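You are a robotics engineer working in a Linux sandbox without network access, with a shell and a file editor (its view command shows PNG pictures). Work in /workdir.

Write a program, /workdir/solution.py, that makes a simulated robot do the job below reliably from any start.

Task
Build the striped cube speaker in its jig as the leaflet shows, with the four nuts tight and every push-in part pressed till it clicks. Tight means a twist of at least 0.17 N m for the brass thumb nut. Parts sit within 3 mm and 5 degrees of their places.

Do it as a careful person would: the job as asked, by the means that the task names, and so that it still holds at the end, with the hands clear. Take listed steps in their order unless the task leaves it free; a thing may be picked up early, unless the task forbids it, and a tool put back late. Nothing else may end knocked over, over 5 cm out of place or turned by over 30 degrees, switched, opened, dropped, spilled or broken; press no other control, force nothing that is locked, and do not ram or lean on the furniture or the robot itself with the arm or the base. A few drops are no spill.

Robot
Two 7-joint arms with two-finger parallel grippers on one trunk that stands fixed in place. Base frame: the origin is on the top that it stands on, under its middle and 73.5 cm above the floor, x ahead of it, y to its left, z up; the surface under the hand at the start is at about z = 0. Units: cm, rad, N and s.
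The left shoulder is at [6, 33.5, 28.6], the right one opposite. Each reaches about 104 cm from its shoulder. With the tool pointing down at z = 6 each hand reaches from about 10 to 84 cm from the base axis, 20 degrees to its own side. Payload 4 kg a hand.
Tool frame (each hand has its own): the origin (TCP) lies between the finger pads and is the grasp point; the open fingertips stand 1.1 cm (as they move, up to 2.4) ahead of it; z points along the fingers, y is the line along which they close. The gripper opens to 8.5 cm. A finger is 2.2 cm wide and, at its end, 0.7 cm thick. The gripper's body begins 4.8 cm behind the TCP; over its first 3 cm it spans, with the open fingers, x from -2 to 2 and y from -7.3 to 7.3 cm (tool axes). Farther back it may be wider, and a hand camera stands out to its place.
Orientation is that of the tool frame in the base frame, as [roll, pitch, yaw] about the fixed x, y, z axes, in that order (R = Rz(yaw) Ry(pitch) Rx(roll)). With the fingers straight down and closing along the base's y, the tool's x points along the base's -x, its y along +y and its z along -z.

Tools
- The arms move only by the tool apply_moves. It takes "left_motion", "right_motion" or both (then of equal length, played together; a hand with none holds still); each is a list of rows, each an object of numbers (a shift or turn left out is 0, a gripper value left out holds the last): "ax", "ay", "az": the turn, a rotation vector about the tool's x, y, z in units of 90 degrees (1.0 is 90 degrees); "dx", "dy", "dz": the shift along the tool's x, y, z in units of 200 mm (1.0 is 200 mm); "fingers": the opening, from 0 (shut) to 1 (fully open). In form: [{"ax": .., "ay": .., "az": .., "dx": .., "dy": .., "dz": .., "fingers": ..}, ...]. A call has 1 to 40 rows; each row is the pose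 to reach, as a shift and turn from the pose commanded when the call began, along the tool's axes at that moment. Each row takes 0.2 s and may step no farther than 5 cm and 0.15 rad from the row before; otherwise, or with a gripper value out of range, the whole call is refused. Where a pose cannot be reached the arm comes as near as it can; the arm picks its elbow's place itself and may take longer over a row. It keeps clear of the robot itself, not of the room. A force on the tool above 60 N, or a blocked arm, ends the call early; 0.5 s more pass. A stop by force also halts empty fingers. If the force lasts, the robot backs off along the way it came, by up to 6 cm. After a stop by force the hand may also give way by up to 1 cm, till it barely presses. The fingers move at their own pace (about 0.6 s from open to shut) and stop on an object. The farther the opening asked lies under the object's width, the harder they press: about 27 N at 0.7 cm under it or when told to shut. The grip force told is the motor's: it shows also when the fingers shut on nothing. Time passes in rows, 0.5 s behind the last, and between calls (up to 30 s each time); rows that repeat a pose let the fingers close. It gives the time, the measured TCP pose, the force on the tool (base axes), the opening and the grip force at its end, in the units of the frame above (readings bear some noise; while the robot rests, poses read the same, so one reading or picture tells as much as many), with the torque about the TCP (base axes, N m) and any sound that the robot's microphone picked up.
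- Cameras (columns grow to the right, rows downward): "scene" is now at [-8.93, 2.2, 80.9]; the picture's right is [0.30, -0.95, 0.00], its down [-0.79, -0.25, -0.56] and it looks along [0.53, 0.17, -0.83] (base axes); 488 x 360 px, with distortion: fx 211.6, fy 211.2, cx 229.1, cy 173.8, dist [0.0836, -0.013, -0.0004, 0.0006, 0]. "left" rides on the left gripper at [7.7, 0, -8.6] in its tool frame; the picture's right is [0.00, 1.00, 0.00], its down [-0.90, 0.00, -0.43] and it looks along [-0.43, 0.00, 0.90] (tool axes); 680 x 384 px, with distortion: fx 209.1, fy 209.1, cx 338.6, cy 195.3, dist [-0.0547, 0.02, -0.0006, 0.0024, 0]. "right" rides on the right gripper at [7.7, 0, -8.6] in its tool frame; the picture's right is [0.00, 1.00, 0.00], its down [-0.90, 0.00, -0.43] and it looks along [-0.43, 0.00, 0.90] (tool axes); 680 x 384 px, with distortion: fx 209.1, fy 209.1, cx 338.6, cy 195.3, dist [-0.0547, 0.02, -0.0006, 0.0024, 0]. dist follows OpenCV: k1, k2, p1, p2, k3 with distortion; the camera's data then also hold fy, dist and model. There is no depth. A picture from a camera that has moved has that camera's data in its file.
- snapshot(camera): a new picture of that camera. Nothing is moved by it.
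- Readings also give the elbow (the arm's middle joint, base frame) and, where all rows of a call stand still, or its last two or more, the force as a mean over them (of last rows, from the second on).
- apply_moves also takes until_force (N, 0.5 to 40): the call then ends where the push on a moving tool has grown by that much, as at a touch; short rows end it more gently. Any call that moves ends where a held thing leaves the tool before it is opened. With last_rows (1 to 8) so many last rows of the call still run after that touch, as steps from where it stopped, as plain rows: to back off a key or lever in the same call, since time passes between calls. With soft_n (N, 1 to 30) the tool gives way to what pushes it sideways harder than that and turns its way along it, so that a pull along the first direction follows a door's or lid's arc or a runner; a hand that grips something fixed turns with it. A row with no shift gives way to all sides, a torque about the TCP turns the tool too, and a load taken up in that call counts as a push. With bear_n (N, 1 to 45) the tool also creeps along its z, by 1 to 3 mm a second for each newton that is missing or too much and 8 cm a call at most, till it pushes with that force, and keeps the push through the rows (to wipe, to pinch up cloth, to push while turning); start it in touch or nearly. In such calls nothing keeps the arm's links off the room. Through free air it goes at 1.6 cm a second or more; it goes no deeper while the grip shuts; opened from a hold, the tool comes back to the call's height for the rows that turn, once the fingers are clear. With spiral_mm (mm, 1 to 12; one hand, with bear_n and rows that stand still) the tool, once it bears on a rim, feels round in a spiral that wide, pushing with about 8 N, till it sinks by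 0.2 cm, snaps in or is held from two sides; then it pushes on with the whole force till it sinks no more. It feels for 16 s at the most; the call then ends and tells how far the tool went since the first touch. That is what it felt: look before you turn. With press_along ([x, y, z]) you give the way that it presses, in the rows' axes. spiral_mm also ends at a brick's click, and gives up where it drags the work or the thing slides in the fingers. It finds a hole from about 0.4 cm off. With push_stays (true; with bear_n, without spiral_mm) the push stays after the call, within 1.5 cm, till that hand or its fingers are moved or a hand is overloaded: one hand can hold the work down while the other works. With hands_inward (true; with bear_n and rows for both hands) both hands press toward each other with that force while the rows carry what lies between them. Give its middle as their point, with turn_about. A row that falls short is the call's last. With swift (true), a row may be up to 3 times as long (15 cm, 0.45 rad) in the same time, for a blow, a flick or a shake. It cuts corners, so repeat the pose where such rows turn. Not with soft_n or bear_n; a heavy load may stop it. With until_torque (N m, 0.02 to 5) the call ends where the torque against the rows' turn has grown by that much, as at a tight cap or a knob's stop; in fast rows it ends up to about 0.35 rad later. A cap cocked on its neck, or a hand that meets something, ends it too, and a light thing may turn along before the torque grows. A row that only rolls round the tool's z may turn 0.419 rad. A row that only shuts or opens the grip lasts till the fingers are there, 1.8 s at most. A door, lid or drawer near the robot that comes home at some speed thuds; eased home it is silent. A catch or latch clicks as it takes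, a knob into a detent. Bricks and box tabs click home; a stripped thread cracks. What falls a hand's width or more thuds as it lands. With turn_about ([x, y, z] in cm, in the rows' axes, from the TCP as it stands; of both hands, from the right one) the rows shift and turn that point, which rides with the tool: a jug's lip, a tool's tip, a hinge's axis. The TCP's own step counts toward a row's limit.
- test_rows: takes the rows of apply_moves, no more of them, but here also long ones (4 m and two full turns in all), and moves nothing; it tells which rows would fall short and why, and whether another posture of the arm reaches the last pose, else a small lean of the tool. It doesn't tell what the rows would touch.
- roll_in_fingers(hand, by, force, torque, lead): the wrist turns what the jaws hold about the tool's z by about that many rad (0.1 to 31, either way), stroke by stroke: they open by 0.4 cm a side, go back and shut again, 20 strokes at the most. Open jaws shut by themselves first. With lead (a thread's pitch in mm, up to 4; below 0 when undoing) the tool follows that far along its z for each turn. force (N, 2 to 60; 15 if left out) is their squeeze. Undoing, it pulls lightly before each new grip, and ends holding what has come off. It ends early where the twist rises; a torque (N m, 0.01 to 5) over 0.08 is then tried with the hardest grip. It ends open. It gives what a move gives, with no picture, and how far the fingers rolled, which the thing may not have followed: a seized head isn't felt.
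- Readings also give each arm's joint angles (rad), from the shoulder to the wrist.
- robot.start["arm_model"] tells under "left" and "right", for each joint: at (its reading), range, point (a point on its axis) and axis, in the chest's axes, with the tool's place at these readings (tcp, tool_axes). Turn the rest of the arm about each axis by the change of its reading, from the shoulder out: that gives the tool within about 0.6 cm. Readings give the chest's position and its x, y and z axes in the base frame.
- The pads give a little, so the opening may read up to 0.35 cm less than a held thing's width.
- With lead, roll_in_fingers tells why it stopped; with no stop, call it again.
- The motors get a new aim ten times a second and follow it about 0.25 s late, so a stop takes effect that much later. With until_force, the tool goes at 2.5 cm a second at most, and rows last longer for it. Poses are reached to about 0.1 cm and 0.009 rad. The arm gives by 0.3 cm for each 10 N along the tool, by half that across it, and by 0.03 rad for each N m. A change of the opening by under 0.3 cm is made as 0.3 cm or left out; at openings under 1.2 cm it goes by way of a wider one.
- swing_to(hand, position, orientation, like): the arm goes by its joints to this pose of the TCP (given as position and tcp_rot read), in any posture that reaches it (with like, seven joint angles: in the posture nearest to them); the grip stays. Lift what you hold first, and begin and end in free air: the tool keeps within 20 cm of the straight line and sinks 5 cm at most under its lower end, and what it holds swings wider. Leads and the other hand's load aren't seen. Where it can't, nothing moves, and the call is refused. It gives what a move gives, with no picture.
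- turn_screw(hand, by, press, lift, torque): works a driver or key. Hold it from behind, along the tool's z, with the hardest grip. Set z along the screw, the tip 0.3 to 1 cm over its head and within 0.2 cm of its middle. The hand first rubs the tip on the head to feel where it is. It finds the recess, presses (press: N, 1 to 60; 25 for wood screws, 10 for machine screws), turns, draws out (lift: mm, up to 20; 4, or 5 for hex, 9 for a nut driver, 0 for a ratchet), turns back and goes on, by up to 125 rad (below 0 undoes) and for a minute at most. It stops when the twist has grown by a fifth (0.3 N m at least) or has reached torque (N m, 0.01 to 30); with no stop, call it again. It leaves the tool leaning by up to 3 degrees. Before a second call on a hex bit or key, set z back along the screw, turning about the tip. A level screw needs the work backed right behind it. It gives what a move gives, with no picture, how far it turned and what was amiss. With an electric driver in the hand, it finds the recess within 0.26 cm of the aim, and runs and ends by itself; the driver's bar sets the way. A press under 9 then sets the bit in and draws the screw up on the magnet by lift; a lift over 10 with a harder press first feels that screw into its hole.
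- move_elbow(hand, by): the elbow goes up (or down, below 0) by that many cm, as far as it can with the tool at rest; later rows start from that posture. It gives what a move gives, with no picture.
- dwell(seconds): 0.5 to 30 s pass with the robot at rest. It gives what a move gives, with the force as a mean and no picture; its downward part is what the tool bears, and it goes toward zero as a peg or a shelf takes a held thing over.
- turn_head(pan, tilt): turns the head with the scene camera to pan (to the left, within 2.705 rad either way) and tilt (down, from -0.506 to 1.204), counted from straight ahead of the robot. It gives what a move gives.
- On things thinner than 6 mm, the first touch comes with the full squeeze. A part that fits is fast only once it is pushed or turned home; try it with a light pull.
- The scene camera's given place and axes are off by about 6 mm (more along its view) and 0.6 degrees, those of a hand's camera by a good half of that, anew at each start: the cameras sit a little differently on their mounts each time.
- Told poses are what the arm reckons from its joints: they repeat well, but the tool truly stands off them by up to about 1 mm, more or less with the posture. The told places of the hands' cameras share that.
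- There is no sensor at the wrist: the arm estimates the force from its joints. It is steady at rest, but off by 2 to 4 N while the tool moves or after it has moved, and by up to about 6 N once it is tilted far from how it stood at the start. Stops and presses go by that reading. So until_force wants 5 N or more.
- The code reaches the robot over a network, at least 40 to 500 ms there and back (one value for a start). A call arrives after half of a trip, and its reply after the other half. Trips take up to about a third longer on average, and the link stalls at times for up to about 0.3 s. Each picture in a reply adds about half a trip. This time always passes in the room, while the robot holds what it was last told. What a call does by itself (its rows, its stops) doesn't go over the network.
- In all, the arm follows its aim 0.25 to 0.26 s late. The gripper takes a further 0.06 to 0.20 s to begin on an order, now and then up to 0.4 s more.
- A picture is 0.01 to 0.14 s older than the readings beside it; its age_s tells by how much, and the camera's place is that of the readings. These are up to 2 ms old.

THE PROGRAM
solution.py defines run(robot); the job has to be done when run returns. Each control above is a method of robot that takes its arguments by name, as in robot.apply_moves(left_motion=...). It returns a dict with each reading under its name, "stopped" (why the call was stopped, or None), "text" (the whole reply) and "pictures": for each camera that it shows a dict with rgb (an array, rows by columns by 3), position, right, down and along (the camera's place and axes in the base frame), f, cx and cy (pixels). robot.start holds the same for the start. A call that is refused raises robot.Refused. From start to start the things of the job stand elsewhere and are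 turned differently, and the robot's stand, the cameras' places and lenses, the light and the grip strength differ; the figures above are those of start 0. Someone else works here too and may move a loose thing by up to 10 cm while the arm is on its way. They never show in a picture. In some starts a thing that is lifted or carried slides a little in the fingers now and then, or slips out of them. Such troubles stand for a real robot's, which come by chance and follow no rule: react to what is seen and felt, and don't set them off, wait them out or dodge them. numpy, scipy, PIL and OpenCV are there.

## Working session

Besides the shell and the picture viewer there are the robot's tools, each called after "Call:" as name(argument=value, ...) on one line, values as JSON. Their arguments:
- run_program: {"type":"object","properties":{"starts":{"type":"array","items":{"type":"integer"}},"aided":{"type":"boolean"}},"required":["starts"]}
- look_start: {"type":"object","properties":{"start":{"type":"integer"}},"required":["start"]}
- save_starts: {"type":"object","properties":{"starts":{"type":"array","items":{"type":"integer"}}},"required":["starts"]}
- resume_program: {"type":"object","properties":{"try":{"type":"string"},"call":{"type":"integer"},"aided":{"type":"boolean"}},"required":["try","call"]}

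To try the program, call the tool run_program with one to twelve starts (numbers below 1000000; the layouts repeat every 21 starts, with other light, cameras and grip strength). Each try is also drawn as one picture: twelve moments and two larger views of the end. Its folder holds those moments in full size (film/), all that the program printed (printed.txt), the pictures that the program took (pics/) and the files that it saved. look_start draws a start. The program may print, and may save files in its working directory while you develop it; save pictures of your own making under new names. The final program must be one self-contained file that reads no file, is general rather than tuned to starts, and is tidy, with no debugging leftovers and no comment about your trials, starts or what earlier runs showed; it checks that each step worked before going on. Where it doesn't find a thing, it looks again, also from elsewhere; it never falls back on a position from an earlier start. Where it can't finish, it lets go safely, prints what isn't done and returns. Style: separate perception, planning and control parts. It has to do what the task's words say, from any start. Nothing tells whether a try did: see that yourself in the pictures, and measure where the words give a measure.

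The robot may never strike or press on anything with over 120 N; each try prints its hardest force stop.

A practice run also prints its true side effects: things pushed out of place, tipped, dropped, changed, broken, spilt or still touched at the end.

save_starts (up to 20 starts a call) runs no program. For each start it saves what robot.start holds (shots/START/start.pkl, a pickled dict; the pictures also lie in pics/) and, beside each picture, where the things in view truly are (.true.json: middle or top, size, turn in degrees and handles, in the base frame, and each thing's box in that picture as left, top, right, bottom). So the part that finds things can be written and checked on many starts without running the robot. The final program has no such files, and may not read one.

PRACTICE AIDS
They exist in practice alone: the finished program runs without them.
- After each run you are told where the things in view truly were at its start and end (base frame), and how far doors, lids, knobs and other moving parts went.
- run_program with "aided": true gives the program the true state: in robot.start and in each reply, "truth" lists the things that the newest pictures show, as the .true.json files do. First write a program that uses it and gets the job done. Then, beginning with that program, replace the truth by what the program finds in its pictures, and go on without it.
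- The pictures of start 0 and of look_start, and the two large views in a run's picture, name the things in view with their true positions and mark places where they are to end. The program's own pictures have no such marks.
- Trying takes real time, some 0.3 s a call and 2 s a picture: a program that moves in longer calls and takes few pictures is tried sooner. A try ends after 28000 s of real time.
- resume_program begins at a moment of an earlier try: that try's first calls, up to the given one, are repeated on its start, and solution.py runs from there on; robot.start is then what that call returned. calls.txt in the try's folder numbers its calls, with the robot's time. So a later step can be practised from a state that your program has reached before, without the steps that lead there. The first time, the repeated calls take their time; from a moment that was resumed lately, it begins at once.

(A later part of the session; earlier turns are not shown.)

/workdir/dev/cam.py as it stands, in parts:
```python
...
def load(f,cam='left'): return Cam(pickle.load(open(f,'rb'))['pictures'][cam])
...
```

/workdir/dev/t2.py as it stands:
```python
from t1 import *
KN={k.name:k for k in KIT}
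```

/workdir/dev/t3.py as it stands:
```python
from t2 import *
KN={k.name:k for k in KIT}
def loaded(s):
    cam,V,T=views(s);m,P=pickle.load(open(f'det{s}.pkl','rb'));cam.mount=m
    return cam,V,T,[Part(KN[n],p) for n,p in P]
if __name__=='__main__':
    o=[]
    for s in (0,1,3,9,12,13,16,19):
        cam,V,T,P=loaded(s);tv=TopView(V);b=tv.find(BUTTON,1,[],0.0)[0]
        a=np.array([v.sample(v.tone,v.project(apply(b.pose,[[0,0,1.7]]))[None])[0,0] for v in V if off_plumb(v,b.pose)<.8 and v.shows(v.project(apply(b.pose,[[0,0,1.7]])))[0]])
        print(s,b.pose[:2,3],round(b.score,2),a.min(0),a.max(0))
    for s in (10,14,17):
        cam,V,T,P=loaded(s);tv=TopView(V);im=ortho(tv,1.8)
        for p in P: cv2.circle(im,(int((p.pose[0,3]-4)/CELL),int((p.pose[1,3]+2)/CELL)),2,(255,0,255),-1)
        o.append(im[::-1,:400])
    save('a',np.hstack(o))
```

```bash
cd /workdir && cat src/60_arm* src/70_hand*
```

```text
# ======================================================================================
# Control: the arm's moves.
# ======================================================================================

ROW_SHIFT, ROW_TURN, ROW_ROLL, ROWS_PER_CALL = 3.0, 0.09, 0.15, 21
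SLOW = 0.9  # cm a row, close to things
TOUCH = 6.0  # N


class Setback(Exception):
    """A step didn't go as planned, and is to be taken up afresh."""


def sample_way(way, row_shift=ROW_SHIFT):
    """Poses along a way, one for each row, that start and end gently."""
    marks = [way(share) for share in np.linspace(0, 1, 13)]
    steps = [inverse(before) @ after for before, after in zip(marks, marks[1:])]
    rows = 12 * max(max(norm(step[:3, 3]) / row_shift, norm(turn_of(step)) / ROW_TURN) for step in steps)
    if rows < 0.003:
        return []
    shares = np.linspace(0, 1, int(np.ceil(rows)) + 1)[1:]
    return [way(share * share * (3 - 2 * share)) for share in shares]


def row_for(step, opening):
    """The row of apply_moves for a move given in the tool's frame."""
    values = np.round([*step[:3, 3] / 20, *turn_of(step) / (PI / 2)], 6)
    row = dict(zip(("dx", "dy", "dz", "ax", "ay", "az"), values.tolist()))
    if opening is not None:
        row["fingers"] = float(np.clip(opening / FULL_OPENING, 0, 1))
    return row


class Arm:
    """One arm, its latest readings and all sounds heard in its calls."""

    def __init__(self, robot, side):
        self.robot, self.side, self.reply = robot, side, robot.start
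        self.sounds = []

    def reading(self, name):
        return self.reply[f"{self.side}_{name}"]

    @property
    def pose(self):
        return pose_of(self.reading("position"), Rotation.from_euler("xyz", self.reading("tcp_rot")).as_rotvec())

    @property
    def opening(self):
        return self.reading("opening")

    @property
    def squeezing(self):
        return self.reading("grasp_force") > 1.5

    def grips(self, width):
        return self.squeezing and -0.8 < self.opening - width < 0.45

    def heard(self, words, since):
        return any(word in sound for sound in self.sounds[since:] for word in words)

    def call(self, control, **arguments):
        """Calls one of the robot's controls, and tells why it was stopped, if it was."""
        try:
            self.reply = getattr(self.robot, control)(**arguments)
        except self.robot.Refused as refusal:
            raise Setback(f"the robot refused a move: {refusal}") from refusal
        self.sounds.append(str(self.reply.get("heard") or ""))
        return self.reply["stopped"]

    def play(self, poses, opening=None, **options):
        """Moves through the poses; tells why it stopped short, if it did."""
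        start = self.pose
        for first in range(0, len(poses), ROWS_PER_CALL):
            batch = poses[first:first + ROWS_PER_CALL]
            if len(batch) > 8 and not options:
                self.raise_elbow()
            rows = [row_for(inverse(start) @ pose, opening) for pose in batch]
            stopped = self.call("apply_moves", **{f"{self.side}_motion": rows}, **options)
            if stopped:
                return stopped
            start = batch[-1]
        return None

    def follow(self, ways, opening=None, row_shift=ROW_SHIFT):
        """A move through free space, made good if it ends short of its goal."""
        goal = ways[-1](1.0)
        for _ in range(3):
            poses = [pose for way in ways for pose in sample_way(way, row_shift)]
            stopped = self.play(poses + [goal], opening)
            miss = norm((goal - self.pose)[:3, 3])
            if stopped or miss > 3:
                break
            if miss < 0.5:
                return
            ways = [line_between(self.pose, goal)]
        raise Setback(f"a move ended {miss:.1f} cm short; {stopped or 'out of reach'}")

    def move_straight(self, goal, opening=None, row_shift=ROW_SHIFT):
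        self.follow([line_between(self.pose, goal)], opening, row_shift)

    def rise(self, height, row_shift=SLOW):
        self.move_straight(shifted(self.pose, height * UP), None, row_shift)

    def draw_back(self, length):
        """Draws the empty fingers back along their own axis, as far as the arm reaches."""
        goal = self.pose @ pose_of((0, 0, -length))
        for _ in range(3):
            self.play(sample_way(line_between(self.pose, goal), SLOW) + [goal])
            if norm((goal - self.pose)[:3, 3]) < 0.5:
                break

    def feel(self, goal, row_shift=0.45):
        """Moves straight and slowly towards the goal; True if it touched something on the way."""
        way = line_between(self.pose, goal)
        count = int(np.ceil(norm((goal - self.pose)[:3, 3]) / row_shift + 1e-6))
        return bool(self.play([way(share) for share in np.linspace(0, 1, count + 1)[1:]], until_force=TOUCH))

    def set_fingers(self, opening):
        self.play([self.pose], opening)

    def bear_down(self, force, poses=None, **options):
        """Pushes straight down with this force, standing still or through the poses."""
        down = -self.pose[2, :3]
        return self.play(poses or [self.pose] * 6, bear_n=force, press_along=down.tolist(), **options)

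    def roll(self, angle, opening, **options):
        """Sets the fingers, then turns about the tool's axis; tells why it stopped short, if it did."""
        turns = np.linspace(0, angle, int(np.ceil(abs(angle) / ROW_ROLL)) + 1)
        rows = [row_for(flat_pose(0, 0, 0, turn), opening) for turn in (*turns, angle)]
        return self.call("apply_moves", **{f"{self.side}_motion": rows}, **options)

    def swing(self, goal, like):
        orientation = Rotation.from_matrix(goal[:3, :3]).as_euler("xyz")
        self.call("swing_to", hand=self.side, position=goal[:3, 3].tolist(), orientation=orientation.tolist(),
                  like=[float(angle) for angle in like])

    def raise_elbow(self):
        """The elbow drifts sideways in long moves; this brings it back up, with the tool at rest."""
        if abs(self.reading("joint angles")[2]) > 0.6:
            self.call("move_elbow", hand=self.side, by=30)

    @property
    def wound_up(self):
        """Whether the wrist has turned over or has run to its stop."""
        joints = self.reading("joint angles")
        return abs(joints[4]) > 1.8 or abs(joints[6]) > 3.0
# ======================================================================================
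# Control: looking, taking, putting, pressing and turning, each checked by sight and touch.
# ======================================================================================

LOOK_BACK = 6.5  # how far the hand stands back from a grasp to look at the part
FELT_SQUEEZE = 0.54  # holds the soft damper without crushing it
NUT_OPENING = NUT.width + 0.8
CLICKS, POPS = ("snap", "click"), ("pop",)
STROKE_YAW, STROKE, TEST_STROKE = -1.3, 2.7, 1.2
TIGHT = 0.2  # N m


class Handler:
    """The left arm at work on the scene.  held: the part in the fingers; grasp: the tool's pose in its frame."""

    def __init__(self, robot, scene):
        self.robot, self.scene = robot, scene
        self.arm = Arm(robot, "left")
        self.held = self.grasp = None
        self.surveys = 0

    def look(self):
        picture = self.robot.snapshot(camera="left")["pictures"]["left"]
        return View(self.scene.camera, picture, self.arm.pose, self.arm.opening)

    def unwind(self):
        """Turns the wrist back, high over the bench and with the hand in line with the forearm."""
        level = within_reach(shifted(self.arm.pose, (HIGH - self.arm.pose[2, 3]) * UP))
        self.arm.play(sample_way(arc_between(self.arm.pose, level)))
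        self.arm.play(sample_way(arc_between(self.arm.pose, in_line_with_forearm(self.arm.pose))))
        goal = in_line_with_forearm(tool_pose(self.arm.pose[:3, 3], -PI), 0.3)
        self.arm.swing(goal, posture(goal))
        dbg('UNWOUND', self.arm.reading('joint angles'))  #dbg

    def travel(self, goal, opening=None):
        load = None
        if self.arm.wound_up and not self.held:
            self.unwind()
        if self.held:
            outline = self.held.kind.outline[::3]
            load = apply(inverse(self.grasp), np.vstack([outline, outline + self.held.kind.height * UP]))
        widest = max(self.arm.opening, opening or 0)
        self.arm.follow(route(self.arm.pose, goal, widest, self.scene.obstacles(), load), opening)
        self.check_hold()

    def look_from(self, viewpoints, open_wide=False):
        views = []
        for tool in viewpoints:
            self.travel(tool)
            if open_wide and self.arm.opening < FULL_OPENING - 0.5:
                self.arm.set_fingers(FULL_OPENING)
            views.append(self.look())
        return views

    def survey(self):
        self.surveys += 1
        return self.look_from(survey_viewpoints(self.surveys - 1))

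    @property
    def held_width(self):
        return grip_width(self.held.kind, self.grasp)

    def check_hold(self):
        if self.held and not self.arm.grips(self.held_width):
            raise Setback("it slipped out of the fingers")

    def take(self, part, grasp):
        """Looks at the part from close by, grips it, measures how it sits in the fingers, and lifts it."""
        kind, scene, width = part.kind, self.scene, grip_width(part.kind, grasp)
        self.travel(within_reach(part.pose @ grasp @ pose_of((0, 0, -LOOK_BACK))), width + PICK_SLACK)
        if not scene.confirm(part, [self.look()]):
            raise Setback("it isn't where it was")
        tool = part.pose @ grasp
        if clearance(tool, width + PICK_SLACK, scene.obstacles(part)) < 0:
            raise Setback("something lies in the way of the fingers")
        self.arm.move_straight(tool @ pose_of((0, 0, -min(kind.height + 0.8, 4.5))))
        scene.forget(part)
        if self.arm.feel(tool) and norm((self.arm.pose - tool)[:3, 3]) > 0.4:
            raise Setback("the fingers met something on their way down")
        self.arm.set_fingers(width - FELT_SQUEEZE if kind is FELT else 0)
        view = self.look()
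        gripped = as_gripped(part, grasp, view)
        if not (gripped and self.arm.grips(width)):
            self.arm.set_fingers(max(self.arm.opening, width) + PICK_SLACK)
            raise Setback("the fingers didn't close on it")
        self.held, self.grasp = gripped, inverse(gripped.pose) @ view.tool
        self.arm.rise(1.5)
        self.check_hold()

    def measure_hold(self):
        """Where the held part is now, by a new picture."""
        view = self.look()
        expected = Part(self.held.kind, view.tool @ inverse(self.grasp))
        seen = track(expected, view)
        d = inverse(expected.pose) @ seen.pose  #dbg
        dbg('hold', 'moved', d[:3, 3], turn_of(d) * 100, 'agree', agreement(expected, [view]), agreement(seen, [view]), truth_of(seen))  #dbg
        if agreement(seen, [view]) < (0.4 if seen.kind.hole else 0.2):
            raise Setback("it doesn't sit in the fingers as it should")
        self.held, self.grasp = seen, inverse(seen.pose) @ view.tool
        return view

    def line_up(self, goal):
        """Brings the held part to this pose, by looking and correcting."""
        for _ in range(3):
            view = self.measure_hold()
            sideways, upward, tilt = misfit(self.held, goal)
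            dbg('  misfit', sideways, upward, tilt)  #dbg
            if sideways < 0.07 and upward > -0.2 and tilt < 0.02:
                return
            self.arm.move_straight(goal @ self.grasp @ inverse(view.tool) @ self.arm.pose, row_shift=SLOW)
            self.check_hold()

    @property
    def held_pose(self):
        return self.arm.pose @ inverse(self.grasp)

    def height_over(self, pose):
        return self.held_pose[2, 3] - pose[2, 3]

    def lower_to(self, pose, beyond=0.0):
        """Feels straight down till the held part is level with this pose; tells how high it stayed."""
        self.arm.feel(shifted(self.arm.pose, -(self.height_over(pose) + beyond) * UP))
        self.check_hold()
        return self.height_over(pose)

    def release(self, slack=RELEASE_SLACK):
        """Opens the fingers; gives the part as it was left."""
        part, width, self.held = self.held.at(self.held_pose), self.held_width, None
        self.arm.set_fingers(max(self.arm.opening, width) + slack)
        return part

    def let_go(self, slack=RELEASE_SLACK):
        part = self.release(slack)
        self.arm.draw_back(min(part.kind.height + 0.6, 3))
        return part

    def put_down(self, pose):
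        """Sets the held part down outside the jig.  One that had fallen or is set down aslant has to be found anew."""
        self.travel(shifted(pose, 1.2 * UP) @ self.grasp)
        self.lower_to(pose, beyond=0.15)
        part = self.let_go(PICK_SLACK)
        if not isinstance(part, Fallen) and tilt_of(pose) < 0.01:
            self.scene.loose.insert(0, part.at(flat_pose(*part.pose[:2, 3], pose[2, 3], yaw_of(part.pose))))

    def press_on(self, part, forces=(15, 25, 35, 45)):
        """Presses on top of a part, harder and harder; True once it clicks."""
        tool = plan_press(part, self.scene.obstacles(part))
        if tool is None:
            return False
        self.travel(shifted(tool, 1.3 * UP), part.kind.tender)
        since = len(self.arm.sounds)
        self.arm.feel(shifted(tool, -0.3 * UP))
        for force in forces:
            if not self.arm.heard(CLICKS, since):
                self.arm.bear_down(force)
                dbg('  press', force, self.arm.pose[2, 3] - tool[2, 3], self.arm.sounds[since:])  #dbg
        self.arm.draw_back(tool[2, 3] + 1.4 - self.arm.pose[2, 3])
        return self.arm.heard(CLICKS, since)

    def centre_on(self, nut):
        if gap_between(self.arm.pose, nut.pose) > 0.15:
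            self.arm.move_straight(shifted(self.arm.pose, (*(nut.pose - self.arm.pose)[:2, 3], 0)), row_shift=SLOW)

    def stroke(self, nut, angle, **options):
        """Winds the open fingers back, shuts them on the nut and turns it; True if that was stopped."""
        if self.arm.squeezing and gap_between(self.arm.pose, nut.pose) > 0.15:
            self.arm.set_fingers(NUT_OPENING)
        self.centre_on(nut)
        turned = (STROKE_YAW - yaw_and_lean(self.arm.pose)[0] + 1) % (2 * PI) - 1
        self.arm.roll(-turned, NUT_OPENING)
        self.centre_on(nut)
        stopped = self.arm.roll(angle, 0, **options)
        dbg('  stroke', angle, bool(stopped), truth_of(Part(NUT, shifted(self.arm.pose, -2.76 * UP))))  #dbg
        return bool(stopped)

    def tighten(self, nut, free_strokes):
        """Turns a started nut down till twice in a row it resists with the full twist; True if it did."""
        place = nut.pose[:3, 3] + (0.3 + tip_reach(NUT.width)) * UP
        if gap_between(self.arm.pose, nut.pose) > 0.5 or self.arm.pose[2, 3] > place[2] + 2:
            self.travel(tool_pose(place + 1.5 * UP, STROKE_YAW), NUT_OPENING)
        self.arm.feel(tool_pose(place, yaw_and_lean(self.arm.pose)[0]))
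        resisted = 0
        for count in range(free_strokes + 12):
            if count >= free_strokes:
                resisted = resisted + 1 if self.stroke(nut, TEST_STROKE, until_torque=TIGHT) else 0
            if resisted < 2:
                self.stroke(nut, STROKE)
            if resisted == 2 or not self.arm.grips(NUT.width):
                break
        tight = resisted == 2 and self.arm.grips(NUT.width)
        self.arm.set_fingers(NUT_OPENING)
        self.arm.draw_back(1.6)
        return tight
```

```bash
cd /workdir && cat src/80_job*; cat dev/hooks.py; cat build.sh; cat dev/G.sh
```

```text
# ======================================================================================
# The job: the leaflet's steps, one after another.
# ======================================================================================

ATTEMPTS = 8
PARKED = tool_pose((35, -35, 42), PI / 2), (0, -0.05, 0, 1.55, 0, 1.65, -1.5)
NUDGES = [(0, 0, 0)] + [(0.14 * np.cos(angle), 0.14 * np.sin(angle), 0) for angle in np.array([0, 3, 1, 4, 2, 5]) * PI / 3]
FREE_STROKES = 13  # a started nut runs about this far before it bears on the plate


class Builder(Handler):
    """Of the step in hand it keeps: the part once it has been left in the jig (placed), where that part
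    was taken from (origin) or lost (lost_at), and how many sounds had been heard before (since)."""

    def __init__(self, robot):
        super().__init__(robot, Scene())
        self.other_arm = Arm(robot, "right")
        self.placed = self.origin = self.lost_at = None
        self.since = 0

    def prepare(self):
        """Clears the right arm away and surveys the bench."""
        self.other_arm.rise(PARKED[0][2, 3] - self.other_arm.pose[2, 3], ROW_SHIFT)
        self.other_arm.swing(*PARKED)
        first = survey_viewpoints(0)[0]
        self.arm.swing(first, posture(first))
        views = self.survey()
        if not self.scene.calibrate(views):
            views += self.survey()
            if not self.scene.calibrate(views):
                raise Setback("the jig wasn't found")
        self.scene.discover(views)
        if any(map(self.scene.missing, KIT)):
            dbg('second survey', [k.name for k in KIT if self.scene.missing(k)])  #dbg
            self.scene.discover(self.survey())
        dbg('survey', [k.name for k in KIT if self.scene.missing(k)], (self.scene.camera.in_tool - CAMERA_IN_TOOL)[:3, 3], [(p.kind.name, p.pose[:2, 3].round(1).tolist()) for p in self.scene.built + self.scene.loose])  #dbg

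    def find(self, kind):
        """A loose part of this kind that lies well within reach; first it looks for any that is missing."""
        scene = self.scene
        if any(map(scene.missing, KIT)) and self.lost_at is not None:
            views = self.look_from(viewpoints_round(self.lost_at))
            scene.discover(views, KIT, self.lost_at, 20)
            if scene.missing(kind):
                views += self.survey()
                scene.discover(views)
                scene.discover_on_plates(views, kind, self.lost_at)
            dbg('searched', kind.name, scene.missing(kind), [p.pose[:3, 3].round(1).tolist() for p in scene.lying(kind)])  #dbg
        elif not scene.lying(kind):
            scene.discover(self.survey())
        if not scene.lying(kind):
            raise Setback("it wasn't found")
        return min(scene.lying(kind), key=lambda part: max(0, abs(gap_between(part.pose, pose_of(SHOULDER)) - 48) - 18))

    def pick(self, part, grasp):
        self.origin = self.lost_at = part.pose
        self.take(part, grasp)

    def fetch(self, step):
        """Takes a part for this step in a grip that suits its seat; gives the pose in which to let go of it."""
        scene = self.scene
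        for _ in range(4):
            part, seat = self.find(step.kind), scene.seat(step)
            transfer = plan_transfer(part, seat, scene.obstacles(part))
            if transfer:
                dbg('transfer', part.kind.name, part.pose[:2, 3], 'merit', transfer.merit, 'drop', transfer.goal[2, 3] - seat[2, 3], 'turn', yaw_of(transfer.goal), 'at', transfer.grasp[:3, 3])  #dbg
                self.pick(part, transfer.grasp)
                return transfer.goal
            part, staging = plan_clearing(scene, part, seat)
            if not staging:
                break
            dbg('staging', part.kind.name, part.pose[:2, 3], '->', staging.goal[:3, 3], staging.merit)  #dbg
            self.pick(part, staging.grasp)
            self.put_down(staging.goal)
        scene.forget(*scene.lying(step.kind))
        raise Setback("no way to grip it was found")

    def insert(self, step, goal):
        """Brings the held part into its seat and leaves it there."""
        seat = self.scene.seat(step)
        if step.fixing == "screwed":
            goal = goal @ flat_pose(0, 0, 0, STROKE_YAW - yaw_and_lean(goal @ self.grasp)[0])
        hover = shifted(goal, (seat[2, 3] + step.entry + 0.4 - goal[2, 3]) * UP)
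        self.travel(shifted(hover, 0.4 * UP) @ self.grasp)
        self.line_up(hover)
        gap = self.lower_to(goal, beyond=0.0 if step.kind.hole else 0.3)
        dbg('  lowered', step.kind.name, gap, self.arm.sounds[-1:])  #dbg
        if step.kind.hole:
            self.thread_on_rods(goal, hover, gap)
        elif step.fixing == "screwed":
            self.start_nut(goal, gap > step.entry - 0.08)
        else:
            self.push_in(step, goal, gap > step.entry - 0.12)

    def thread_on_rods(self, goal, hover, gap):
        for nudge in NUDGES:
            if gap < 0.4:
                self.placed = self.let_go()
                return
            self.arm.move_straight(shifted(hover, nudge) @ self.grasp, row_shift=SLOW)
            self.line_up(shifted(hover, nudge))
            gap = self.lower_to(goal)
            dbg('  nudged', nudge, gap)  #dbg
        raise Setback("it caught on the rods")

    def start_nut(self, goal, on_rim):
        if on_rim:
            self.arm.bear_down(8, spiral_mm=2.5)
            dbg('  spiral', self.height_over(goal), self.arm.reply['stopped'])  #dbg
        start = self.held_pose
        self.arm.bear_down(6, [start @ flat_pose(0, 0, 0, -turn) @ self.grasp for turn in np.linspace(0, STROKE, 21)])
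        dbg('  started', self.height_over(goal), self.arm.reply['stopped'], truth_of(Part(NUT, self.held_pose)))  #dbg
        self.placed = Part(NUT, flat_pose(*self.release(0.8).pose[:2, 3], goal[2, 3]))

    def push_in(self, step, goal, on_rim):
        force = 20 if step.fixing == "pushed" else 8
        if on_rim and not self.clicked:
            self.arm.bear_down(force, spiral_mm=3)
            dbg('  spiral', self.height_over(goal), self.arm.reply['stopped'], self.arm.sounds[-1:])  #dbg
            if self.height_over(goal) > max(step.entry - 0.1, 0.45) and not self.clicked:
                raise Setback("it didn't find its way into its seat")
        elif step.fixing == "pushed" and not self.clicked:
            self.arm.bear_down(force)
            dbg('  bear', self.height_over(goal), self.arm.sounds[-1:])  #dbg
        self.placed = Part(self.let_go().kind, goal)

    @property
    def clicked(self):
        return self.arm.heard(CLICKS, self.since)

    def make_fast(self, step):
        """True if the placed part has clicked home or has been felt to be tight."""
        if step.fixing == "screwed":
            return self.tighten(self.placed, FREE_STROKES)
        return step.fixing == "pushed" and (self.clicked or self.press_on(self.placed))

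    def inspect(self, step, aside):
        """Looks at the jig; gives the placed part as it is seen there, or None."""
        scene, kind, seat = self.scene, step.kind, self.scene.seat(step)
        views = self.look_from(viewpoints_round(scene.host.pose, aside))
        level = flat_pose(*(self.placed.pose if kind.hole else seat)[:2, 3], seat[2, 3], yaw_of(self.placed.pose))
        seen = refit(Part(kind, level), views, FREE if kind.radius > 2.7 else UPRIGHT)
        dbg('inspect', kind.name, (seen.pose - seat)[:3, 3], tilt_of(seen.pose), 'agree', agreement(seen, views), colour_share(seen, views), truth_of(seen))  #dbg
        if kind.hole:
            self.placed = refit(Part(kind, level), views, LYING)
            quarters = round((yaw_of(level) - yaw_of(seat)) / (PI / 2))
            for part in (self.placed, seen):
                part.pose = part.pose @ flat_pose(0, 0, 0, -quarters * PI / 2)
        else:
            scene.host.pose = refit(scene.host, views, LYING, (2, 1.5)).pose
        return seen if is_shown(seen, views, 0.4) and colour_share(seen, views) > 0.25 else None

    def attempt(self, step):
        """Takes the step as far as it is still to be done, and checks it."""
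        if self.placed and not self.inspect(step, 0):
            self.placed, self.lost_at = None, self.scene.seat(step)
        if not self.placed:
            self.insert(step, self.fetch(step))
        fast = self.make_fast(step)
        for aside in (0, 3):
            seen = self.inspect(step, aside)
            seated = seen is not None and is_seated(seen, self.scene.seat(step))
            if fast or seated and step.fixing == "laid":
                return self.scene.add_built(self.placed)
            if seen and not aside and step.fixing == "laid":
                self.press_on(seen, [10])
        if not seen:
            raise Setback("it isn't seen in its place")
        if not seated and step.fixing != "screwed":
            self.placed = None
            self.scene.loose.insert(0, seen)
            raise Setback("it doesn't sit right")
        raise Setback("it didn't click" if step.fixing == "pushed" else "it didn't get tight")

    def recover(self, step=None):
        """Leaves the hand empty and in free air."""
        if self.held and self.arm.grips(self.held_width):
            self.arm.rise(1.5)
            return self.put_down(self.origin)
        if self.held:
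            kind, self.lost_at = self.held.kind, self.release(PICK_SLACK).pose
            if step and kind is step.kind and gap_between(self.lost_at, self.scene.seat(step)) < 0.5:
                self.placed = Part(kind, flat_pose(*self.lost_at[:2, 3], self.scene.seat(step)[2, 3], yaw_of(self.lost_at)))
        elif self.arm.squeezing:
            self.arm.set_fingers(self.arm.opening + PICK_SLACK)
        self.arm.draw_back(2.5)

    def persist(self, action, step=None):
        """Tries an action again and again, putting things right in between; raises the last setback."""
        for attempt in range(ATTEMPTS):
            try:
                if attempt:
                    self.recover(step)
                return action()
            except Setback as setback:
                dbg('SETBACK', step and step.kind.name, setback)  #dbg
                if attempt == ATTEMPTS - 1:
                    raise

    def press_sprung_parts(self, since):
        """If a pushed part was heard to spring out, presses on them in turn till one clicks home."""
        pushed = [step.kind for step in LEAFLET if step.fixing == "pushed"]
        if self.arm.heard(POPS, since):
            any(self.press_on(part, (15, 25, 32)) for part in self.scene.built[::-1] if part.kind in pushed)

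    def go_round_nuts(self):
        """Each nut that is tightened eases the others, so all are tried once more."""
        for nut in self.scene.built:
            if nut.kind is NUT and not self.tighten(nut, 0):
                raise Setback("a nut didn't get tight")

    def carry_out(self, step):
        self.placed, self.origin, self.lost_at, self.since = None, None, None, len(self.arm.sounds)
        self.persist(lambda: self.attempt(step), step)
        self.persist(lambda: self.press_sprung_parts(self.since))
        if step.kind is NUT and not self.scene.unbuilt(NUT):
            self.persist(self.go_round_nuts)

    def stand_clear(self):
        if self.held or self.arm.squeezing:
            self.recover()
        self.travel(viewpoint(40, 26, 30, -PI / 2))


def run(robot):
    builder, done = Builder(robot), 0
    try:
        builder.persist(builder.prepare)
        for step in LEAFLET:
            builder.carry_out(step)
            done += 1
    except Setback as setback:
        print(f"Stopped at the {LEAFLET[done].kind.name}: {setback}.")
        print("Not done:", ", ".join(step.kind.name for step in LEAFLET[done:]))
    try:
        builder.persist(builder.stand_clear)
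    except Setback as setback:
        print(f"The hand couldn't be drawn clear: {setback}.")
# ---- development hooks (stripped from the final program) ----
import pickle as _pk, traceback as _tb
_LOG = {'f': None, 't': 0, 'n': 0, 'truth': [], 'rec': []}
_NM={'driver board':'birch driver board','front plate':'walnut front plate','battery':'battery pack','amplifier':'amplifier module','cone driver':'white cone driver','thumb nut':'brass thumb nut','tweeter':'copper dome tweeter','knob':'aluminium knob','button':'power button','grille':'round grille'}
def _fmt(a):
    if isinstance(a, np.ndarray): return str(np.round(a, 2).tolist())
    if isinstance(a, float): return f'{a:.3f}'
    return str(a)
def dbg(*a):
    if _LOG['f']: _LOG['f'].write(f"{_LOG['n']:4d} {_LOG['t']:6.0f} " + ' '.join(map(_fmt, a)) + '\n'); _LOG['f'].flush()
def truth_of(part):
    c = apply(part.pose, [0, 0, {'front plate': 1.0, 'tweeter': .9}.get(part.kind.name, part.kind.height / 2)])
    T = [t for t in _LOG['truth'] if t['name'] == _NM.get(part.kind.name, part.kind.name)]
    if not T: return ''
    t = min(T, key=lambda t: norm(c - t['centre']))
    return f"TRUTH-est {np.round(t['centre'] - c, 2).tolist()} yaw {t['yaw']} tilt {t['tilt']}"
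class _Spy:
    def __init__(s, r): s.r = r; s.start = r.start; s.Refused = r.Refused
    def __getattr__(s, n):
        def f(**k):
            try: r = getattr(s.r, n)(**k)
            except s.r.Refused as e:
                _LOG['rec'].append((n, k, str(e))); dbg('   # REFUSED', n, e); raise
            _LOG['n'] += 1; _LOG['t'] = r.get('time', _LOG['t'])
            if r.get('truth'):
                _LOG['truth'] = r['truth']
                for t in r['truth']:
                    K = _LOG.setdefault('known', {}).setdefault(t['name'], [])
                    d = min((np.array(t['centre']) - c for c in K), key=norm, default=None)
                    if d is None or norm(d) > .12:
                        K.append(np.array(t['centre']))
                        if d is not None and _LOG['n'] > 27 and t['centre'][2] < 3 and norm(np.array(t['centre'][:2]) - _LOG.get('p', [0, 0])[:2]) > (7 if 'ring' in t['name'] or 'board' in t['name'] or 'plate' in t['name'] else 1) or t['tilt'] > 10: dbg('MOVED', t['name'], t['centre'], d, 'tilt', t['tilt'])
            if 'left_position' in r: _LOG['p'] = r['left_position']
            q = dict(r); q['pictures'] = {c: {a: b for a, b in p.items() if a != 'rgb'} for c, p in (r.get('pictures') or {}).items()}
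            _LOG['rec'].append((n, k, q))
            if n != 'snapshot' and 'left_position' in r:
                o = {a: (len(b) if a.endswith('motion') else b) for a, b in k.items() if a not in ('press_along', 'like', 'hand', 'position', 'orientation')}
                dbg('   #', n[:5], *[f'{a[:7]}={b}' for a, b in o.items()], r['left_position'], 'w', r['left_opening'], 'F', r['left_contact_force'], 'T', r['left_torque'][2], 'q', np.array(r['left_joint angles']), r.get('heard') or '', (r['stopped'] or '')[:130])
            return r
        return f
_run = run
def run(robot):
    global print
    _LOG.update(f=open('log.txt', 'w'), rec=[('start', {}, {k: v for k, v in robot.start.items() if k != 'pictures'})], n=0)
    import builtins
    print = lambda *a: (dbg('PRINT', *a), builtins.print(*[str(x)[:150] for x in a]))
    try: _run(_Spy(robot))
    except Exception: dbg(_tb.format_exc()); builtins.print(_tb.format_exc()[-500:])
    finally: _pk.dump(_LOG['rec'], open('rec.pkl', 'wb'))
#!/bin/bash
# build.sh [final|extra.py]
cd /workdir
python - "$@" <<'PY'
import glob,sys
s='\n\n'.join(open(f).read() for f in sorted(glob.glob('src/*.py')))
if sys.argv[1:]==['final']: s=''.join(l for l in s.splitlines(True) if not l.rstrip().endswith('#dbg'))
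else: s+=''.join('\n\n'+open(f).read() for f in sys.argv[1:])+'\n\n'+open('dev/hooks.py').read()
compile(s,'solution.py','exec');open('solution.py','w').write(s);print(len(s.splitlines()),'lines')
PY
#!/bin/bash
# G.sh run pattern [from to]
grep -E '^ *[0-9]+ +[0-9]+ ' /workdir/runs/$1/log.txt | awk -v a=${3:-0} -v b=${4:-99999} '$1>=a && $1<=b' | grep -E -- "$2" | sed 's/, /,/g; s/TRUTH-est/T/; s/stopped in row//; s/(left hand)//; s/the force on the tool changed.*/FORCE/; s/left_mo=//; s/  */ /g; s/; the commanded pose.*//' | { if [ -z "$Q" ]; then sed 's/ q \[[^]]*\]//'; else cat; fi; } | cut -c1-${W:-170}
```

```bash
cd /workdir && cat dev/e_tip.py dev/t7.py dev/rp.py dev/e_drop.py; cat dev/p3.py; ls runs | tail -30 | tr '\n' ' '
```

```text
# dev: lays parts on their sides and heads and stands them up again, with close views of each state
_way = way_of_lying
_mode = {'down': True}
def way_of_lying(kind, ups):
    if not _mode['down']: return _way(kind, ups)
    r = kind.reversible; kind.reversible = False; turns, tilts = _way(kind, ups); kind.reversible = r
    return 2 - turns, tilts
def run(robot):
    b = Builder(robot); b.persist(b.prepare); data = []; S = b.scene
    for kind in TIP_KINDS[int(abs(np.sum(robot.start['pictures']['scene']['rgb'][::7, ::7].astype(int)))) % len(TIP_KINDS)]:
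        part = b.find(kind); _mode['down'] = True
        try:
            for n in range(7):
                t = plan_righting(part, S.obstacles(part))
                if not t and _mode['down'] and n: _mode['down'] = False; t = plan_righting(part, S.obstacles(part))
                if not t: dbg('NOPLAN', kind.name); break
                lean = lambda T: round(np.degrees(np.arccos(-T[2, 2])))
                dbg('TURN', kind.name, lean(part.pose @ t.grasp), '>', lean(t.goal @ t.grasp), way_of_lying(kind, t.goal[2, :3]), 'w', grip_width(kind, t.grasp), t.goal[:3, 3])
                if n: b.scene.confirm = lambda *a: True
                b.take(part, t.grasp); b.held = Fallen(kind, b.held.pose); b.put_down(t.goal)
                b.scene.__dict__.pop('confirm', None)
                part = Fallen(kind, settled(kind, t.goal)); S.loose.insert(0, part)
                c = apply(part.pose, kind.middle)
                views = b.look_from(viewpoints_close(c, 8 + kind.radius, S.obstacles()), True)
                T = sorted((t for t in _LOG['truth'] if t['name'] == _NM.get(kind.name, kind.name)), key=lambda t: norm(c - t['centre']))[:1]
                dbg('LIES', kind.name, c, round(np.degrees(tilt_of(part.pose))), T and (T[0]['centre'], T[0]['yaw'], T[0]['tilt']))
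                data.append((_LOG['n'], kind.name, part.pose, T, [(p.kind.name, p.pose, isinstance(p, Fallen)) for p in S.built + S.loose[1:]], S.camera.mount, S.camera.in_tool, len(views)))
                if T and norm(c - T[0]['centre']) < 3: part.pose = shifted(part.pose, (*(T[0]['centre'] - c)[:2], 0))
                if not way_of_lying(kind, part.pose[2, :3])[0]:
                    if not _mode['down'] or kind.reversible: break
                    _mode['down'] = False
        except Setback as s:
            dbg('FAILED', kind.name, s); b.scene.__dict__.pop('confirm', None)
            if b.held or b.arm.squeezing: b.held = None; b.arm.set_fingers(b.arm.opening + 1)
            b.arm.draw_back(2.5)
        _pk.dump(data, open('tip.pkl', 'wb'))
    b.persist(b.stand_clear)
"""t7.py run kinds... : crops of the tip experiment"""
import sys,pickle,cv2,numpy as np,rp,t6
run=sys.argv[1];rec=rp.record(run)[1];o=[]
for n,name,pose,T,known,mount,it,cnt in pickle.load(open(f'/workdir/runs/{run}/tip.pkl','rb')):
    if not any(name.startswith(a) for a in sys.argv[2:]): continue
    ns=[x[0] for x in rec if x[1]=='snapshot' and x[0]<=n][-cnt:]
    h={'thumb nut':1.4,'button':1.3,'battery':2.2,'grille':1.2,'cone driver':3.6,'port tube':4.8,'felt damper':4,'knob':1.6,'tweeter':1.4,'amplifier':2.2}[name]
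    c=T[0]['centre'] if T else (pose@[0,0,h/2,1])[:3]
    o+=[t6.crop(run,rec,k,c,2.0 if h in(1.3,1.4,1.6) else 3.6,150) for k in (ns+ns)[:4]]
while len(o)%8: o.append(o[0]*0)
cv2.imwrite('/workdir/dev/v/a.png',np.vstack([np.hstack(o[i:i+8]) for i in range(0,len(o),8)]))
"""replay(run, upto): runs the try's own solution.py against its recorded replies; returns module globals + builder"""
import pickle,glob,cv2,numpy as np,sys,os,gc
class Stop(BaseException): pass
def record(run):
    rec=pickle.load(open(f'/workdir/runs/{run}/rec.pkl','rb'));n=0;out=[]
    for name,k,r in rec[1:]:
        if not isinstance(r,str): n+=1
        out.append((n,name,k,r))
    F=sorted(glob.glob(f'/workdir/runs/{run}/pics/*_left.png'),key=lambda a:int(os.path.basename(a).split('_')[0]))[1:]
    for f,o in zip(F,[o for o in out if o[1]=='snapshot']): o[3]['file']=f
    return rec[0][2],out
def picture(run,n,r):
    p=dict(r['pictures']['left']);p['rgb']=cv2.imread(r['file'])[...,::-1].copy();return p
class Fake:
    class Refused(Exception): pass
    def __init__(s,run,upto): s.run=run;s.start,s.rec=record(run);s.i=0;s.upto=upto
    def __getattr__(s,name):
        def f(**k):
            if s.i>=len(s.rec) or s.rec[s.i][0]>s.upto: raise Stop()
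            n,nm,kk,r=s.rec[s.i];s.i+=1
            if nm!=name: print('DIVERGED at',n,nm,name);raise Stop()
            if isinstance(r,str): raise s.Refused(r)
            r=dict(r)
            if name=='snapshot': r['pictures']={'left':picture(s.run,n,r)}
            s.G['_LOG']['n']=n
            if r.get('truth'): s.G['_LOG']['truth']=r['truth']
            return r
        return f
def replay(run,upto=10**9,src=None,quiet=True):
    G={'__name__':'sol'};import types;m=types.ModuleType('sol');sys.modules['sol']=m;G=m.__dict__
    exec(compile(open(src or f'/workdir/runs/{run}/solution.py').read(),'sol','exec'),G)
    if quiet: G['print']=lambda *a:None
    else: G['_LOG']['f']=sys.stdout
    fk=Fake(run,upto);fk.G=G;keep=[];B=G['Builder'];init=B.__init__
    def spy(s,*a): keep.append(s);init(s,*a)
    B.__init__=spy
    try: G['_run'](fk)
    except Stop: pass
    except Exception as e: print('EXC',repr(e))
    return m,keep[0]
# dev: lets go of parts at a random moment of their way to the jig
ATTEMPTS = DROP_ATTEMPTS
_drop = {'armed': False, 'rng': None, 'left': 0}
_travel, _insert, _tighten = Handler.travel, Builder.insert, Handler.tighten
def _state(self, kind, near):
    T = [t for t in _LOG['truth'] if t['name'] == _NM.get(kind.name, kind.name)]
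    T.sort(key=lambda t: norm(np.array(t['centre'][:2]) - near[:2, 3]))
    return [(t['centre'], 'tilt', t['tilt']) for t in T[:2]]
def travel(self, goal, opening=None):
    if not (_drop['armed'] and self.held): return _travel(self, goal, opening)
    _drop['armed'] = False
    outline = self.held.kind.outline[::3]
    load = apply(inverse(self.grasp), np.vstack([outline, outline + self.held.kind.height * UP]))
    poses = [p for way in route(self.arm.pose, goal, self.arm.opening, self.scene.obstacles(), load) for p in sample_way(way)] + [goal] * 4
    lo = next((i for i, p in enumerate(poses) if (p @ inverse(self.grasp))[2, 3] > DROP_MIN_Z), 0)
    k = int(_drop['rng'].integers(lo, len(poses) - 3))
    first = max(0, k - 8)
    self.arm.play(poses[:first])
    start = poses[first - 1] if first else self.arm.pose
    rows = [row_for(inverse(start) @ p, self.held_width + 1.2 if first + i >= k - 1 else None) for i, p in enumerate(poses[first:k + 3])]
    self.arm.call('apply_moves', left_motion=rows)
    self.arm.set_fingers(0)
    at = poses[k] @ inverse(self.grasp)
    v = (poses[k + 1] - poses[k])[:3, 3] * 5
    for _ in range(2): self.look()
    dbg('DROP', self.held.kind.name, 'row', k, len(poses), 'at', at[:3, 3], 'v', v, 'jig', self.scene.host.pose[:3, 3], _state(self, self.held.kind, at))
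    _drop['last'] = self.held.kind, at
    self.check_hold()
Handler.travel = travel
def insert(self, step, goal):
    if _drop['left'] > 0: _drop['left'] -= 1; _drop['armed'] = True
    return _insert(self, step, goal)
Builder.insert = insert
_look_from = Handler.look_from
def look_from(self, viewpoints):
    views = _look_from(self, viewpoints)
    if _drop.get('last'):
        kind, at = _drop.pop('last'); dbg('LANDED', kind.name, at[:3, 3], _state(self, kind, at))
    return views
Handler.look_from = look_from
def run(robot):
    rng = _drop['rng'] = np.random.default_rng(int(abs(np.sum(robot.start['pictures']['scene']['rgb'][::7, ::7].astype(int)))))
    builder = Builder(robot); builder.persist(builder.prepare); failed = []
    for i, step in enumerate(LEAFLET):
        _drop['left'] = int(rng.random() < DROP_CHANCE(i, step))
        try: builder.carry_out(step)
        except Setback as s:
            dbg('FAILED', step.kind.name, s); failed.append(step.kind.name)
            if step.kind.hole: break
            try:
                if builder.held or builder.arm.squeezing: builder.recover()
            except Setback: break
            KIT[step.kind] -= 1
        if i >= DROP_LAST: break
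    print('failed', failed)
    builder.persist(builder.stand_clear)
"""righting planner on random toppled poses: p3.py seed n"""
from t3 import *
def gap(a,b):
    t=a.top;u=b.top;return norm(t[::2,None,:2]-u[None,::2,:2],-1).min() if gap_between(a.pose,b.pose)<14 else 9
def trial(seed):
    rng=np.random.default_rng(seed);s=seed%20
    m,P=pickle.load(open(f'det{s}.pkl','rb'));P=[Part(KN[n],p) for n,p in P];S=Scene();S.built=P[:1];S.loose=P[1:]
    i=rng.choice([0,1,2,3,9,11,12,15,16,18,19])
    for st in LEAFLET[:i]:
        p=S.lying(st.kind)[0];S.forget(p);p.pose=S.seat(st);S.add_built(p)
    st=LEAFLET[i];p=S.lying(st.kind)[0];S.forget(p);k=p.kind
    up=rng.choice([PI/2,PI/2,PI]) if k is not GRILLE else PI
    for _ in range(300):
        a=rng.uniform();xy=a*p.pose[:2,3]+(1-a)*S.host.pose[:2,3]+rng.normal(0,3,2)
        q=Fallen(k,on_table(k,flat_pose(*xy,0,rng.uniform(-PI,PI))@pose_of(turn=(0,up,0))))
        if q.top[:,1].min()>2 and q.top[:,1].max()<38.5 and all(gap(q,x)>.35 for x in S.built+S.loose) and gap_between(q.pose,S.host.pose)>8: break
    o=[];ok=False;g0=min(gap(q,x) for x in S.built+S.loose);xy=q.pose[:2,3].round(0)
    for n in range(4):
        t0=time.time();t=plan_righting(q,S.obstacles());dt=time.time()-t0
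        if not t: o.append(f'NONE {dt:.0f}s');break
        turns,tilt=way_of_lying(k,t.goal[2,:3]);lean=lambda T:np.degrees(np.arccos(-T[2,2]))
        o.append(f'[{lean(q.pose@t.grasp):.0f}>{lean(t.goal@t.grasp):.0f} t{turns} r{tilt:.2f} d{apply(t.goal,np.vstack(k.solids))[:,2].min():.1f} w{grip_width(k,t.grasp):.1f} {dt:.0f}s]')
        q=Fallen(k,settled(k,t.goal))
        if not turns: ok=True;break
    print(seed,k.name[:8],f'{up:.1f}',xy,f'gap {g0:.1f}',*o,flush=True);return ok
a,n=map(int,sys.argv[1:3]);print('ok',sum(trial(k) for k in range(a,a+n)),'of',n)
013_start15 013_start16 013_start17 013_start18 013_start19 014_start0 014_start1 014_start3 015_start0 015_start1 015_start3 016_start10 016_start12 016_start13 016_start17 016_start5 016_start7 017_start23 017_start25 017_start27 017_start28 017_start29 017_start38 018_start0 018_start10 018_start13 018_start3 019_start3 020_start12 020_start3 
```

```bash
cd /workdir/dev && cat t3.py t6.py | head -60; python t7.py 020_start3 thumb button battery grille port cone; cp v/a.png v/a1.png;  python t7.py 020_start12 thumb button battery grille port cone felt knob tw amp; cp v/a.png v/a2.png; python -c "
import pickle
for r in ('020_start3','020_start12'):
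    for d in pickle.load(open(f'../runs/{r}/tip.pkl','rb')): print(r,d[0],d[1],d[2][:3,3].round(1),d[2][2,2].round(2),d[3] and (d[3][0]['centre'],d[3][0]['tilt']),d[-1])
"; for r in 018_start0 018_start3 018_start10 018_start13; do W=200 ./G.sh $r 'DROP|LANDED'; done
```

```text
from t2 import *
KN={k.name:k for k in KIT}
def loaded(s):
    cam,V,T=views(s);m,P=pickle.load(open(f'det{s}.pkl','rb'));cam.mount=m
    return cam,V,T,[Part(KN[n],p) for n,p in P]
if __name__=='__main__':
    o=[]
    for s in (0,1,3,9,12,13,16,19):
        cam,V,T,P=loaded(s);tv=TopView(V);b=tv.find(BUTTON,1,[],0.0)[0]
        a=np.array([v.sample(v.tone,v.project(apply(b.pose,[[0,0,1.7]]))[None])[0,0] for v in V if off_plumb(v,b.pose)<.8 and v.shows(v.project(apply(b.pose,[[0,0,1.7]])))[0]])
        print(s,b.pose[:2,3],round(b.score,2),a.min(0),a.max(0))
    for s in (10,14,17):
        cam,V,T,P=loaded(s);tv=TopView(V);im=ortho(tv,1.8)
        for p in P: cv2.circle(im,(int((p.pose[0,3]-4)/CELL),int((p.pose[1,3]+2)/CELL)),2,(255,0,255),-1)
        o.append(im[::-1,:400])
    save('a',np.hstack(o))
"""crops round a world point: t6.py run:x,y,z:call,call ... -> dev/v/a.png"""
import sys,cv2,numpy as np,rp
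def crop(run,rec,n,p,cm=5.0,size=240):
    r=[x for x in rec if x[0]==n][0][3];c=r['pictures']['left'];im=cv2.imread(r['file'])
    R=np.array([c['right'],c['down'],c['along']]);l=R@(np.array(p)-c['position'])
    K=np.array([[c['f'],0,c['cx']],[0,c['fy'],c['cy']],[0,0,1.]])
    uv=cv2.projectPoints(l[None],np.zeros(3),np.zeros(3),K,np.array(c['dist']))[0].ravel()
    h=cm*c['f']/l[2];k=size/(2*h)
    return cv2.warpAffine(im,np.array([[k,0,size/2-k*uv[0]],[0,k,size/2-k*uv[1]]]),(size,size),flags=cv2.INTER_CUBIC)
if __name__=='__main__':
    o=[];R={}
    for a in sys.argv[1:]:
        run,p,ns,*cm=a.split(':');rec=R.setdefault(run,rp.record(run)[1])
        o+=[crop(run,rec,int(n),[float(x) for x in p.split(',')],*map(float,cm)) for n in ns.split(',')]
    while len(o)%5: o.append(o[0]*0)
    cv2.imwrite('/workdir/dev/v/a.png',np.vstack([np.hstack(o[i:i+5]) for i in range(0,len(o),5)]))
020_start3 51 thumb nut [49.3 32.   1.2] 0.0 ([50.1, 31.8, 1.2], 90) 4
020_start3 72 thumb nut [52.  33.5  1.4] -1.0 ([52.1, 33.6, 0.7], 180) 4
020_start3 94 thumb nut [51.3 33.5  1.2] -0.0 ([51.8, 33.3, 1.2], 90) 4
020_start3 115 thumb nut [52. 32.  0.] 1.0 ([52.0, 32.2, 0.7], 0) 4
020_start3 137 button [57.4 33.5  0.8] 0.0 [] 4
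020_start3 223 cone driver [65.1 30.4  2.8] 0.0 ([65.9, 30.7, 2.3], 71) 4
020_start12 50 thumb nut [60.7 33.5  1.2] 0.0 ([59.8, 33.3, 1.2], 90) 4
020_start12 71 thumb nut [60.  33.5  1.4] -1.0 ([60.1, 33.4, 1.1], 158) 4
020_start12 94 thumb nut [60.6 33.8  1.2] -0.0 ([60.0, 33.5, 1.2], 90) 4
020_start12 116 thumb nut [50.  33.5  0. ] 1.0 ([50.4, 33.2, 0.7], 0) 4
020_start12 138 button [55.4 33.2  0.8] 0.0 [] 4
020_start12 160 button [56.  33.5  1.3] -1.0 [] 4
020_start12 182 button [56.6 33.8  0.8] -0.0 [] 4
020_start12 205 button [56.  33.5  0. ] 1.0 [] 4
020_start12 241 port tube [42.  26.9  1. ] -0.0 ([42.0, 24.7, 0.9], 90) 4
020_start12 294 battery [43.4 22.   0.9] -0.0 ([44.0, 22.9, 0.9], 90) 4
020_start12 316 battery [44.  23.   2.2] -1.0 ([44.1, 23.1, 1.1], 180) 4
020_start12 338 battery [43.4 22.   0.9] 0.0 ([44.0, 22.7, 0.9], 90) 4
020_start12 361 battery [86.  8.  0.] 1.0 ([85.9, 8.2, 1.1], 0) 4
020_start12 383 grille [51.4 26.   2.8] 0.0 [] 4
020_start12 405 grille [52.  26.   1.2] -1.0 [] 4
020_start12 428 grille [52.6 26.   2.8] -0.0 [] 4
020_start12 451 grille [52. 26.  0.] 1.0 [] 4
 41 106 DROP amplifier row 13 21 at [54.44,12.04,10.17] v [0.0,0.0,-17.76] jig [57.04,12.04,-0.0] [([55.7,14.9,2.7],'tilt',0)]
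 48 120 LANDED amplifier [54.44,12.04,10.17] [([55.7,14.9,2.7],'tilt',0)]
 69 157 DROP battery row 11 21 at [59.66,12.04,14.4] v [0.0,0.0,-6.24] jig [57.06,12.04,-0.0] [([58.7,11.8,2.5],'tilt',90)]
 75 170 LANDED battery [59.66,12.04,14.4] [([58.7,11.8,2.5],'tilt',90)]
 142 292 DROP felt damper row 9 24 at [46.77,20.81,13.25] v [0.0,0.0,6.24] jig [57.1,12.0,-0.01] [([48.1,23.9,1.4],'tilt',90)]
 148 302 LANDED felt damper [46.77,20.81,13.25] [([48.1,23.9,1.4],'tilt',90)]
 198 400 DROP port tube row 6 21 at [46.66,15.13,4.06] v [4.52,-2.39,0.0] jig [57.1,12.0,-0.01] [([45.3,18.2,0.9],'tilt',90)]
 204 411 LANDED port tube [46.66,15.13,4.06] [([45.3,18.2,0.9],'tilt',90)]
 41 103 DROP amplifier row 12 21 at [59.27,12.1,13.15] v [0.0,0.0,-14.88] jig [61.87,12.1,0.0] [([67.3,12.6,2.7],'tilt',0)]
 47 116 LANDED amplifier [59.27,12.1,13.15] [([67.3,12.6,2.7],'tilt',0)]
 68 153 DROP battery row 17 22 at [64.51,12.09,2.4] v [0.0,0.0,0.0] jig [61.91,12.09,0.0] [([64.2,12.0,2.3],'tilt',60)]
 75 167 LANDED battery [64.51,12.09,2.4] [([64.4,12.0,2.2],'tilt',66)]
 139 280 DROP felt damper row 4 24 at [44.63,20.75,4.01] v [17.17,-6.2,0.0] jig [61.83,12.06,0.0] [([41.1,20.3,2.1],'tilt',64)]
 146 293 LANDED felt damper [44.63,20.75,4.01] [([41.1,20.3,2.1],'tilt',64)]
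 214 432 DROP port tube row 6 25 at [52.97,17.43,4.02] v [0.0,0.0,8.11] jig [61.83,12.06,0.0] [([51.1,19.0,2.4],'tilt',0)]
 221 444 LANDED port tube [52.97,17.43,4.02] [([51.1,19.0,2.4],'tilt',0)]
 371 697 DROP cone driver row 2 16 at [67.89,28.1,9.99] v [0.0,0.0,16.27] jig [61.84,11.92,9.21] [([66.5,27.5,1.8],'tilt',0)]
 377 707 LANDED cone driver [67.89,28.1,9.99] [([66.5,27.5,1.8],'tilt',0)]
 425 780 DROP thumb nut row 19 26 at [56.76,17.5,15.21] v [2.53,-4.86,0.0] jig [61.86,11.92,10.81] [([64.3,20.3,1.2],'tilt',90),([48.7,30.8,0.7],'tilt',0)]
 432 794 LANDED thumb nut [56.76,17.5,15.21] [([64.3,20.3,1.2],'tilt',90),([48.7,30.8,0.7],'tilt',0)]
 476 880 DROP thumb nut row 5 26 at [54.9,27.03,4.04] v [8.92,-6.46,0.0] jig [61.85,11.93,10.81] [([52.8,28.2,0.7],'tilt',0),([64.3,20.3,1.2],'tilt',90)]
 483 895 LANDED thumb nut [54.9,27.03,4.04] [([52.8,28.2,0.7],'tilt',0),([64.3,20.3,1.2],'tilt',90)]
 551 1110 DROP thumb nut row 15 27 at [54.86,21.43,15.21] v [4.04,-13.97,0.0] jig [61.81,12.06,10.81] [([54.2,23.0,0.7],'tilt',0),([64.3,20.3,1.2],'tilt',90)]
 557 1122 LANDED thumb nut [54.86,21.43,15.21] [([54.2,23.0,0.7],'tilt',0),([64.3,20.3,1.2],'tilt',90)]
 624 1329 DROP thumb nut row 21 26 at [66.41,7.45,13.71] v [0.0,-0.0,0.0] jig [61.83,12.07,10.81] [([65.7,8.3,12.9],'tilt',22),([57.4,7.4,12.7],'tilt',0)]
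 631 1343 LANDED thumb nut [66.41,7.45,13.71] [([65.7,8.3,12.9],'tilt',22),([57.4,7.4,12.7],'tilt',0)]
 669 1415 DROP button row 13 20 at [61.79,17.73,15.1] v [0.3,-5.42,0.0] jig [61.83,12.05,10.8] []
 675 1425 LANDED button [61.79,17.73,15.1] []
 41 103 DROP amplifier row 10 22 at [50.47,15.15,14.4] v [13.93,-10.97,0.0] jig [57.01,12.0,0.0] [([42.1,19.1,1.1],'tilt',180)]
 47 116 LANDED amplifier [50.47,15.15,14.4] [([42.1,19.1,1.1],'tilt',180)]
 68 153 DROP battery row 15 22 at [59.62,11.99,6.63] v [0.0,0.0,-14.88] jig [57.02,11.98,0.01] [([65.6,13.4,0.9],'tilt',90)]
 75 167 LANDED battery [59.62,11.99,6.63] [([65.6,13.4,0.9],'tilt',90)]
 128 258 DROP felt damper row 16 23 at [57.01,14.25,9.25] v [0.0,0.0,-18.05] jig [57.02,11.95,0.0] [([22.8,26.8,2.0],'tilt',0)]
 134 268 LANDED felt damper [57.01,14.25,9.25] [([22.8,26.8,2.0],'tilt',0)]
 40 103 DROP amplifier row 0 22 at [42.32,24.58,4.01] v [6.4,-3.6,0.0] jig [61.97,11.89,-0.0] [([42.2,24.7,1.1],'tilt',0)]
 47 118 LANDED amplifier [42.32,24.58,4.01] [([42.2,24.7,1.1],'tilt',0)]
 85 175 DROP battery row 5 20 at [53.3,20.46,14.4] v [6.13,-4.0,0.0] jig [62.02,11.88,-0.0] [([48.3,18.9,1.1],'tilt',0)]
 91 188 LANDED battery [53.3,20.46,14.4] [([48.3,18.9,1.1],'tilt',0)]
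 122 240 DROP felt damper row 20 24 at [62.0,14.21,4.0] v [0.0,0.0,0.0] jig [62.0,11.91,-0.0] [([62.0,14.4,3.6],'tilt',0)]
 128 250 LANDED felt damper [62.0,14.21,4.0] [([62.0,14.4,3.6],'tilt',0)]
 144 279 DROP port tube row 19 23 at [61.97,9.31,2.4] v [0.0,0.0,0.0] jig [61.97,11.91,-0.0] [([61.7,7.6,2.5],'tilt',90)]
 150 289 LANDED port tube [61.97,9.31,2.4] [([61.7,7.6,2.5],'tilt',90)]
```

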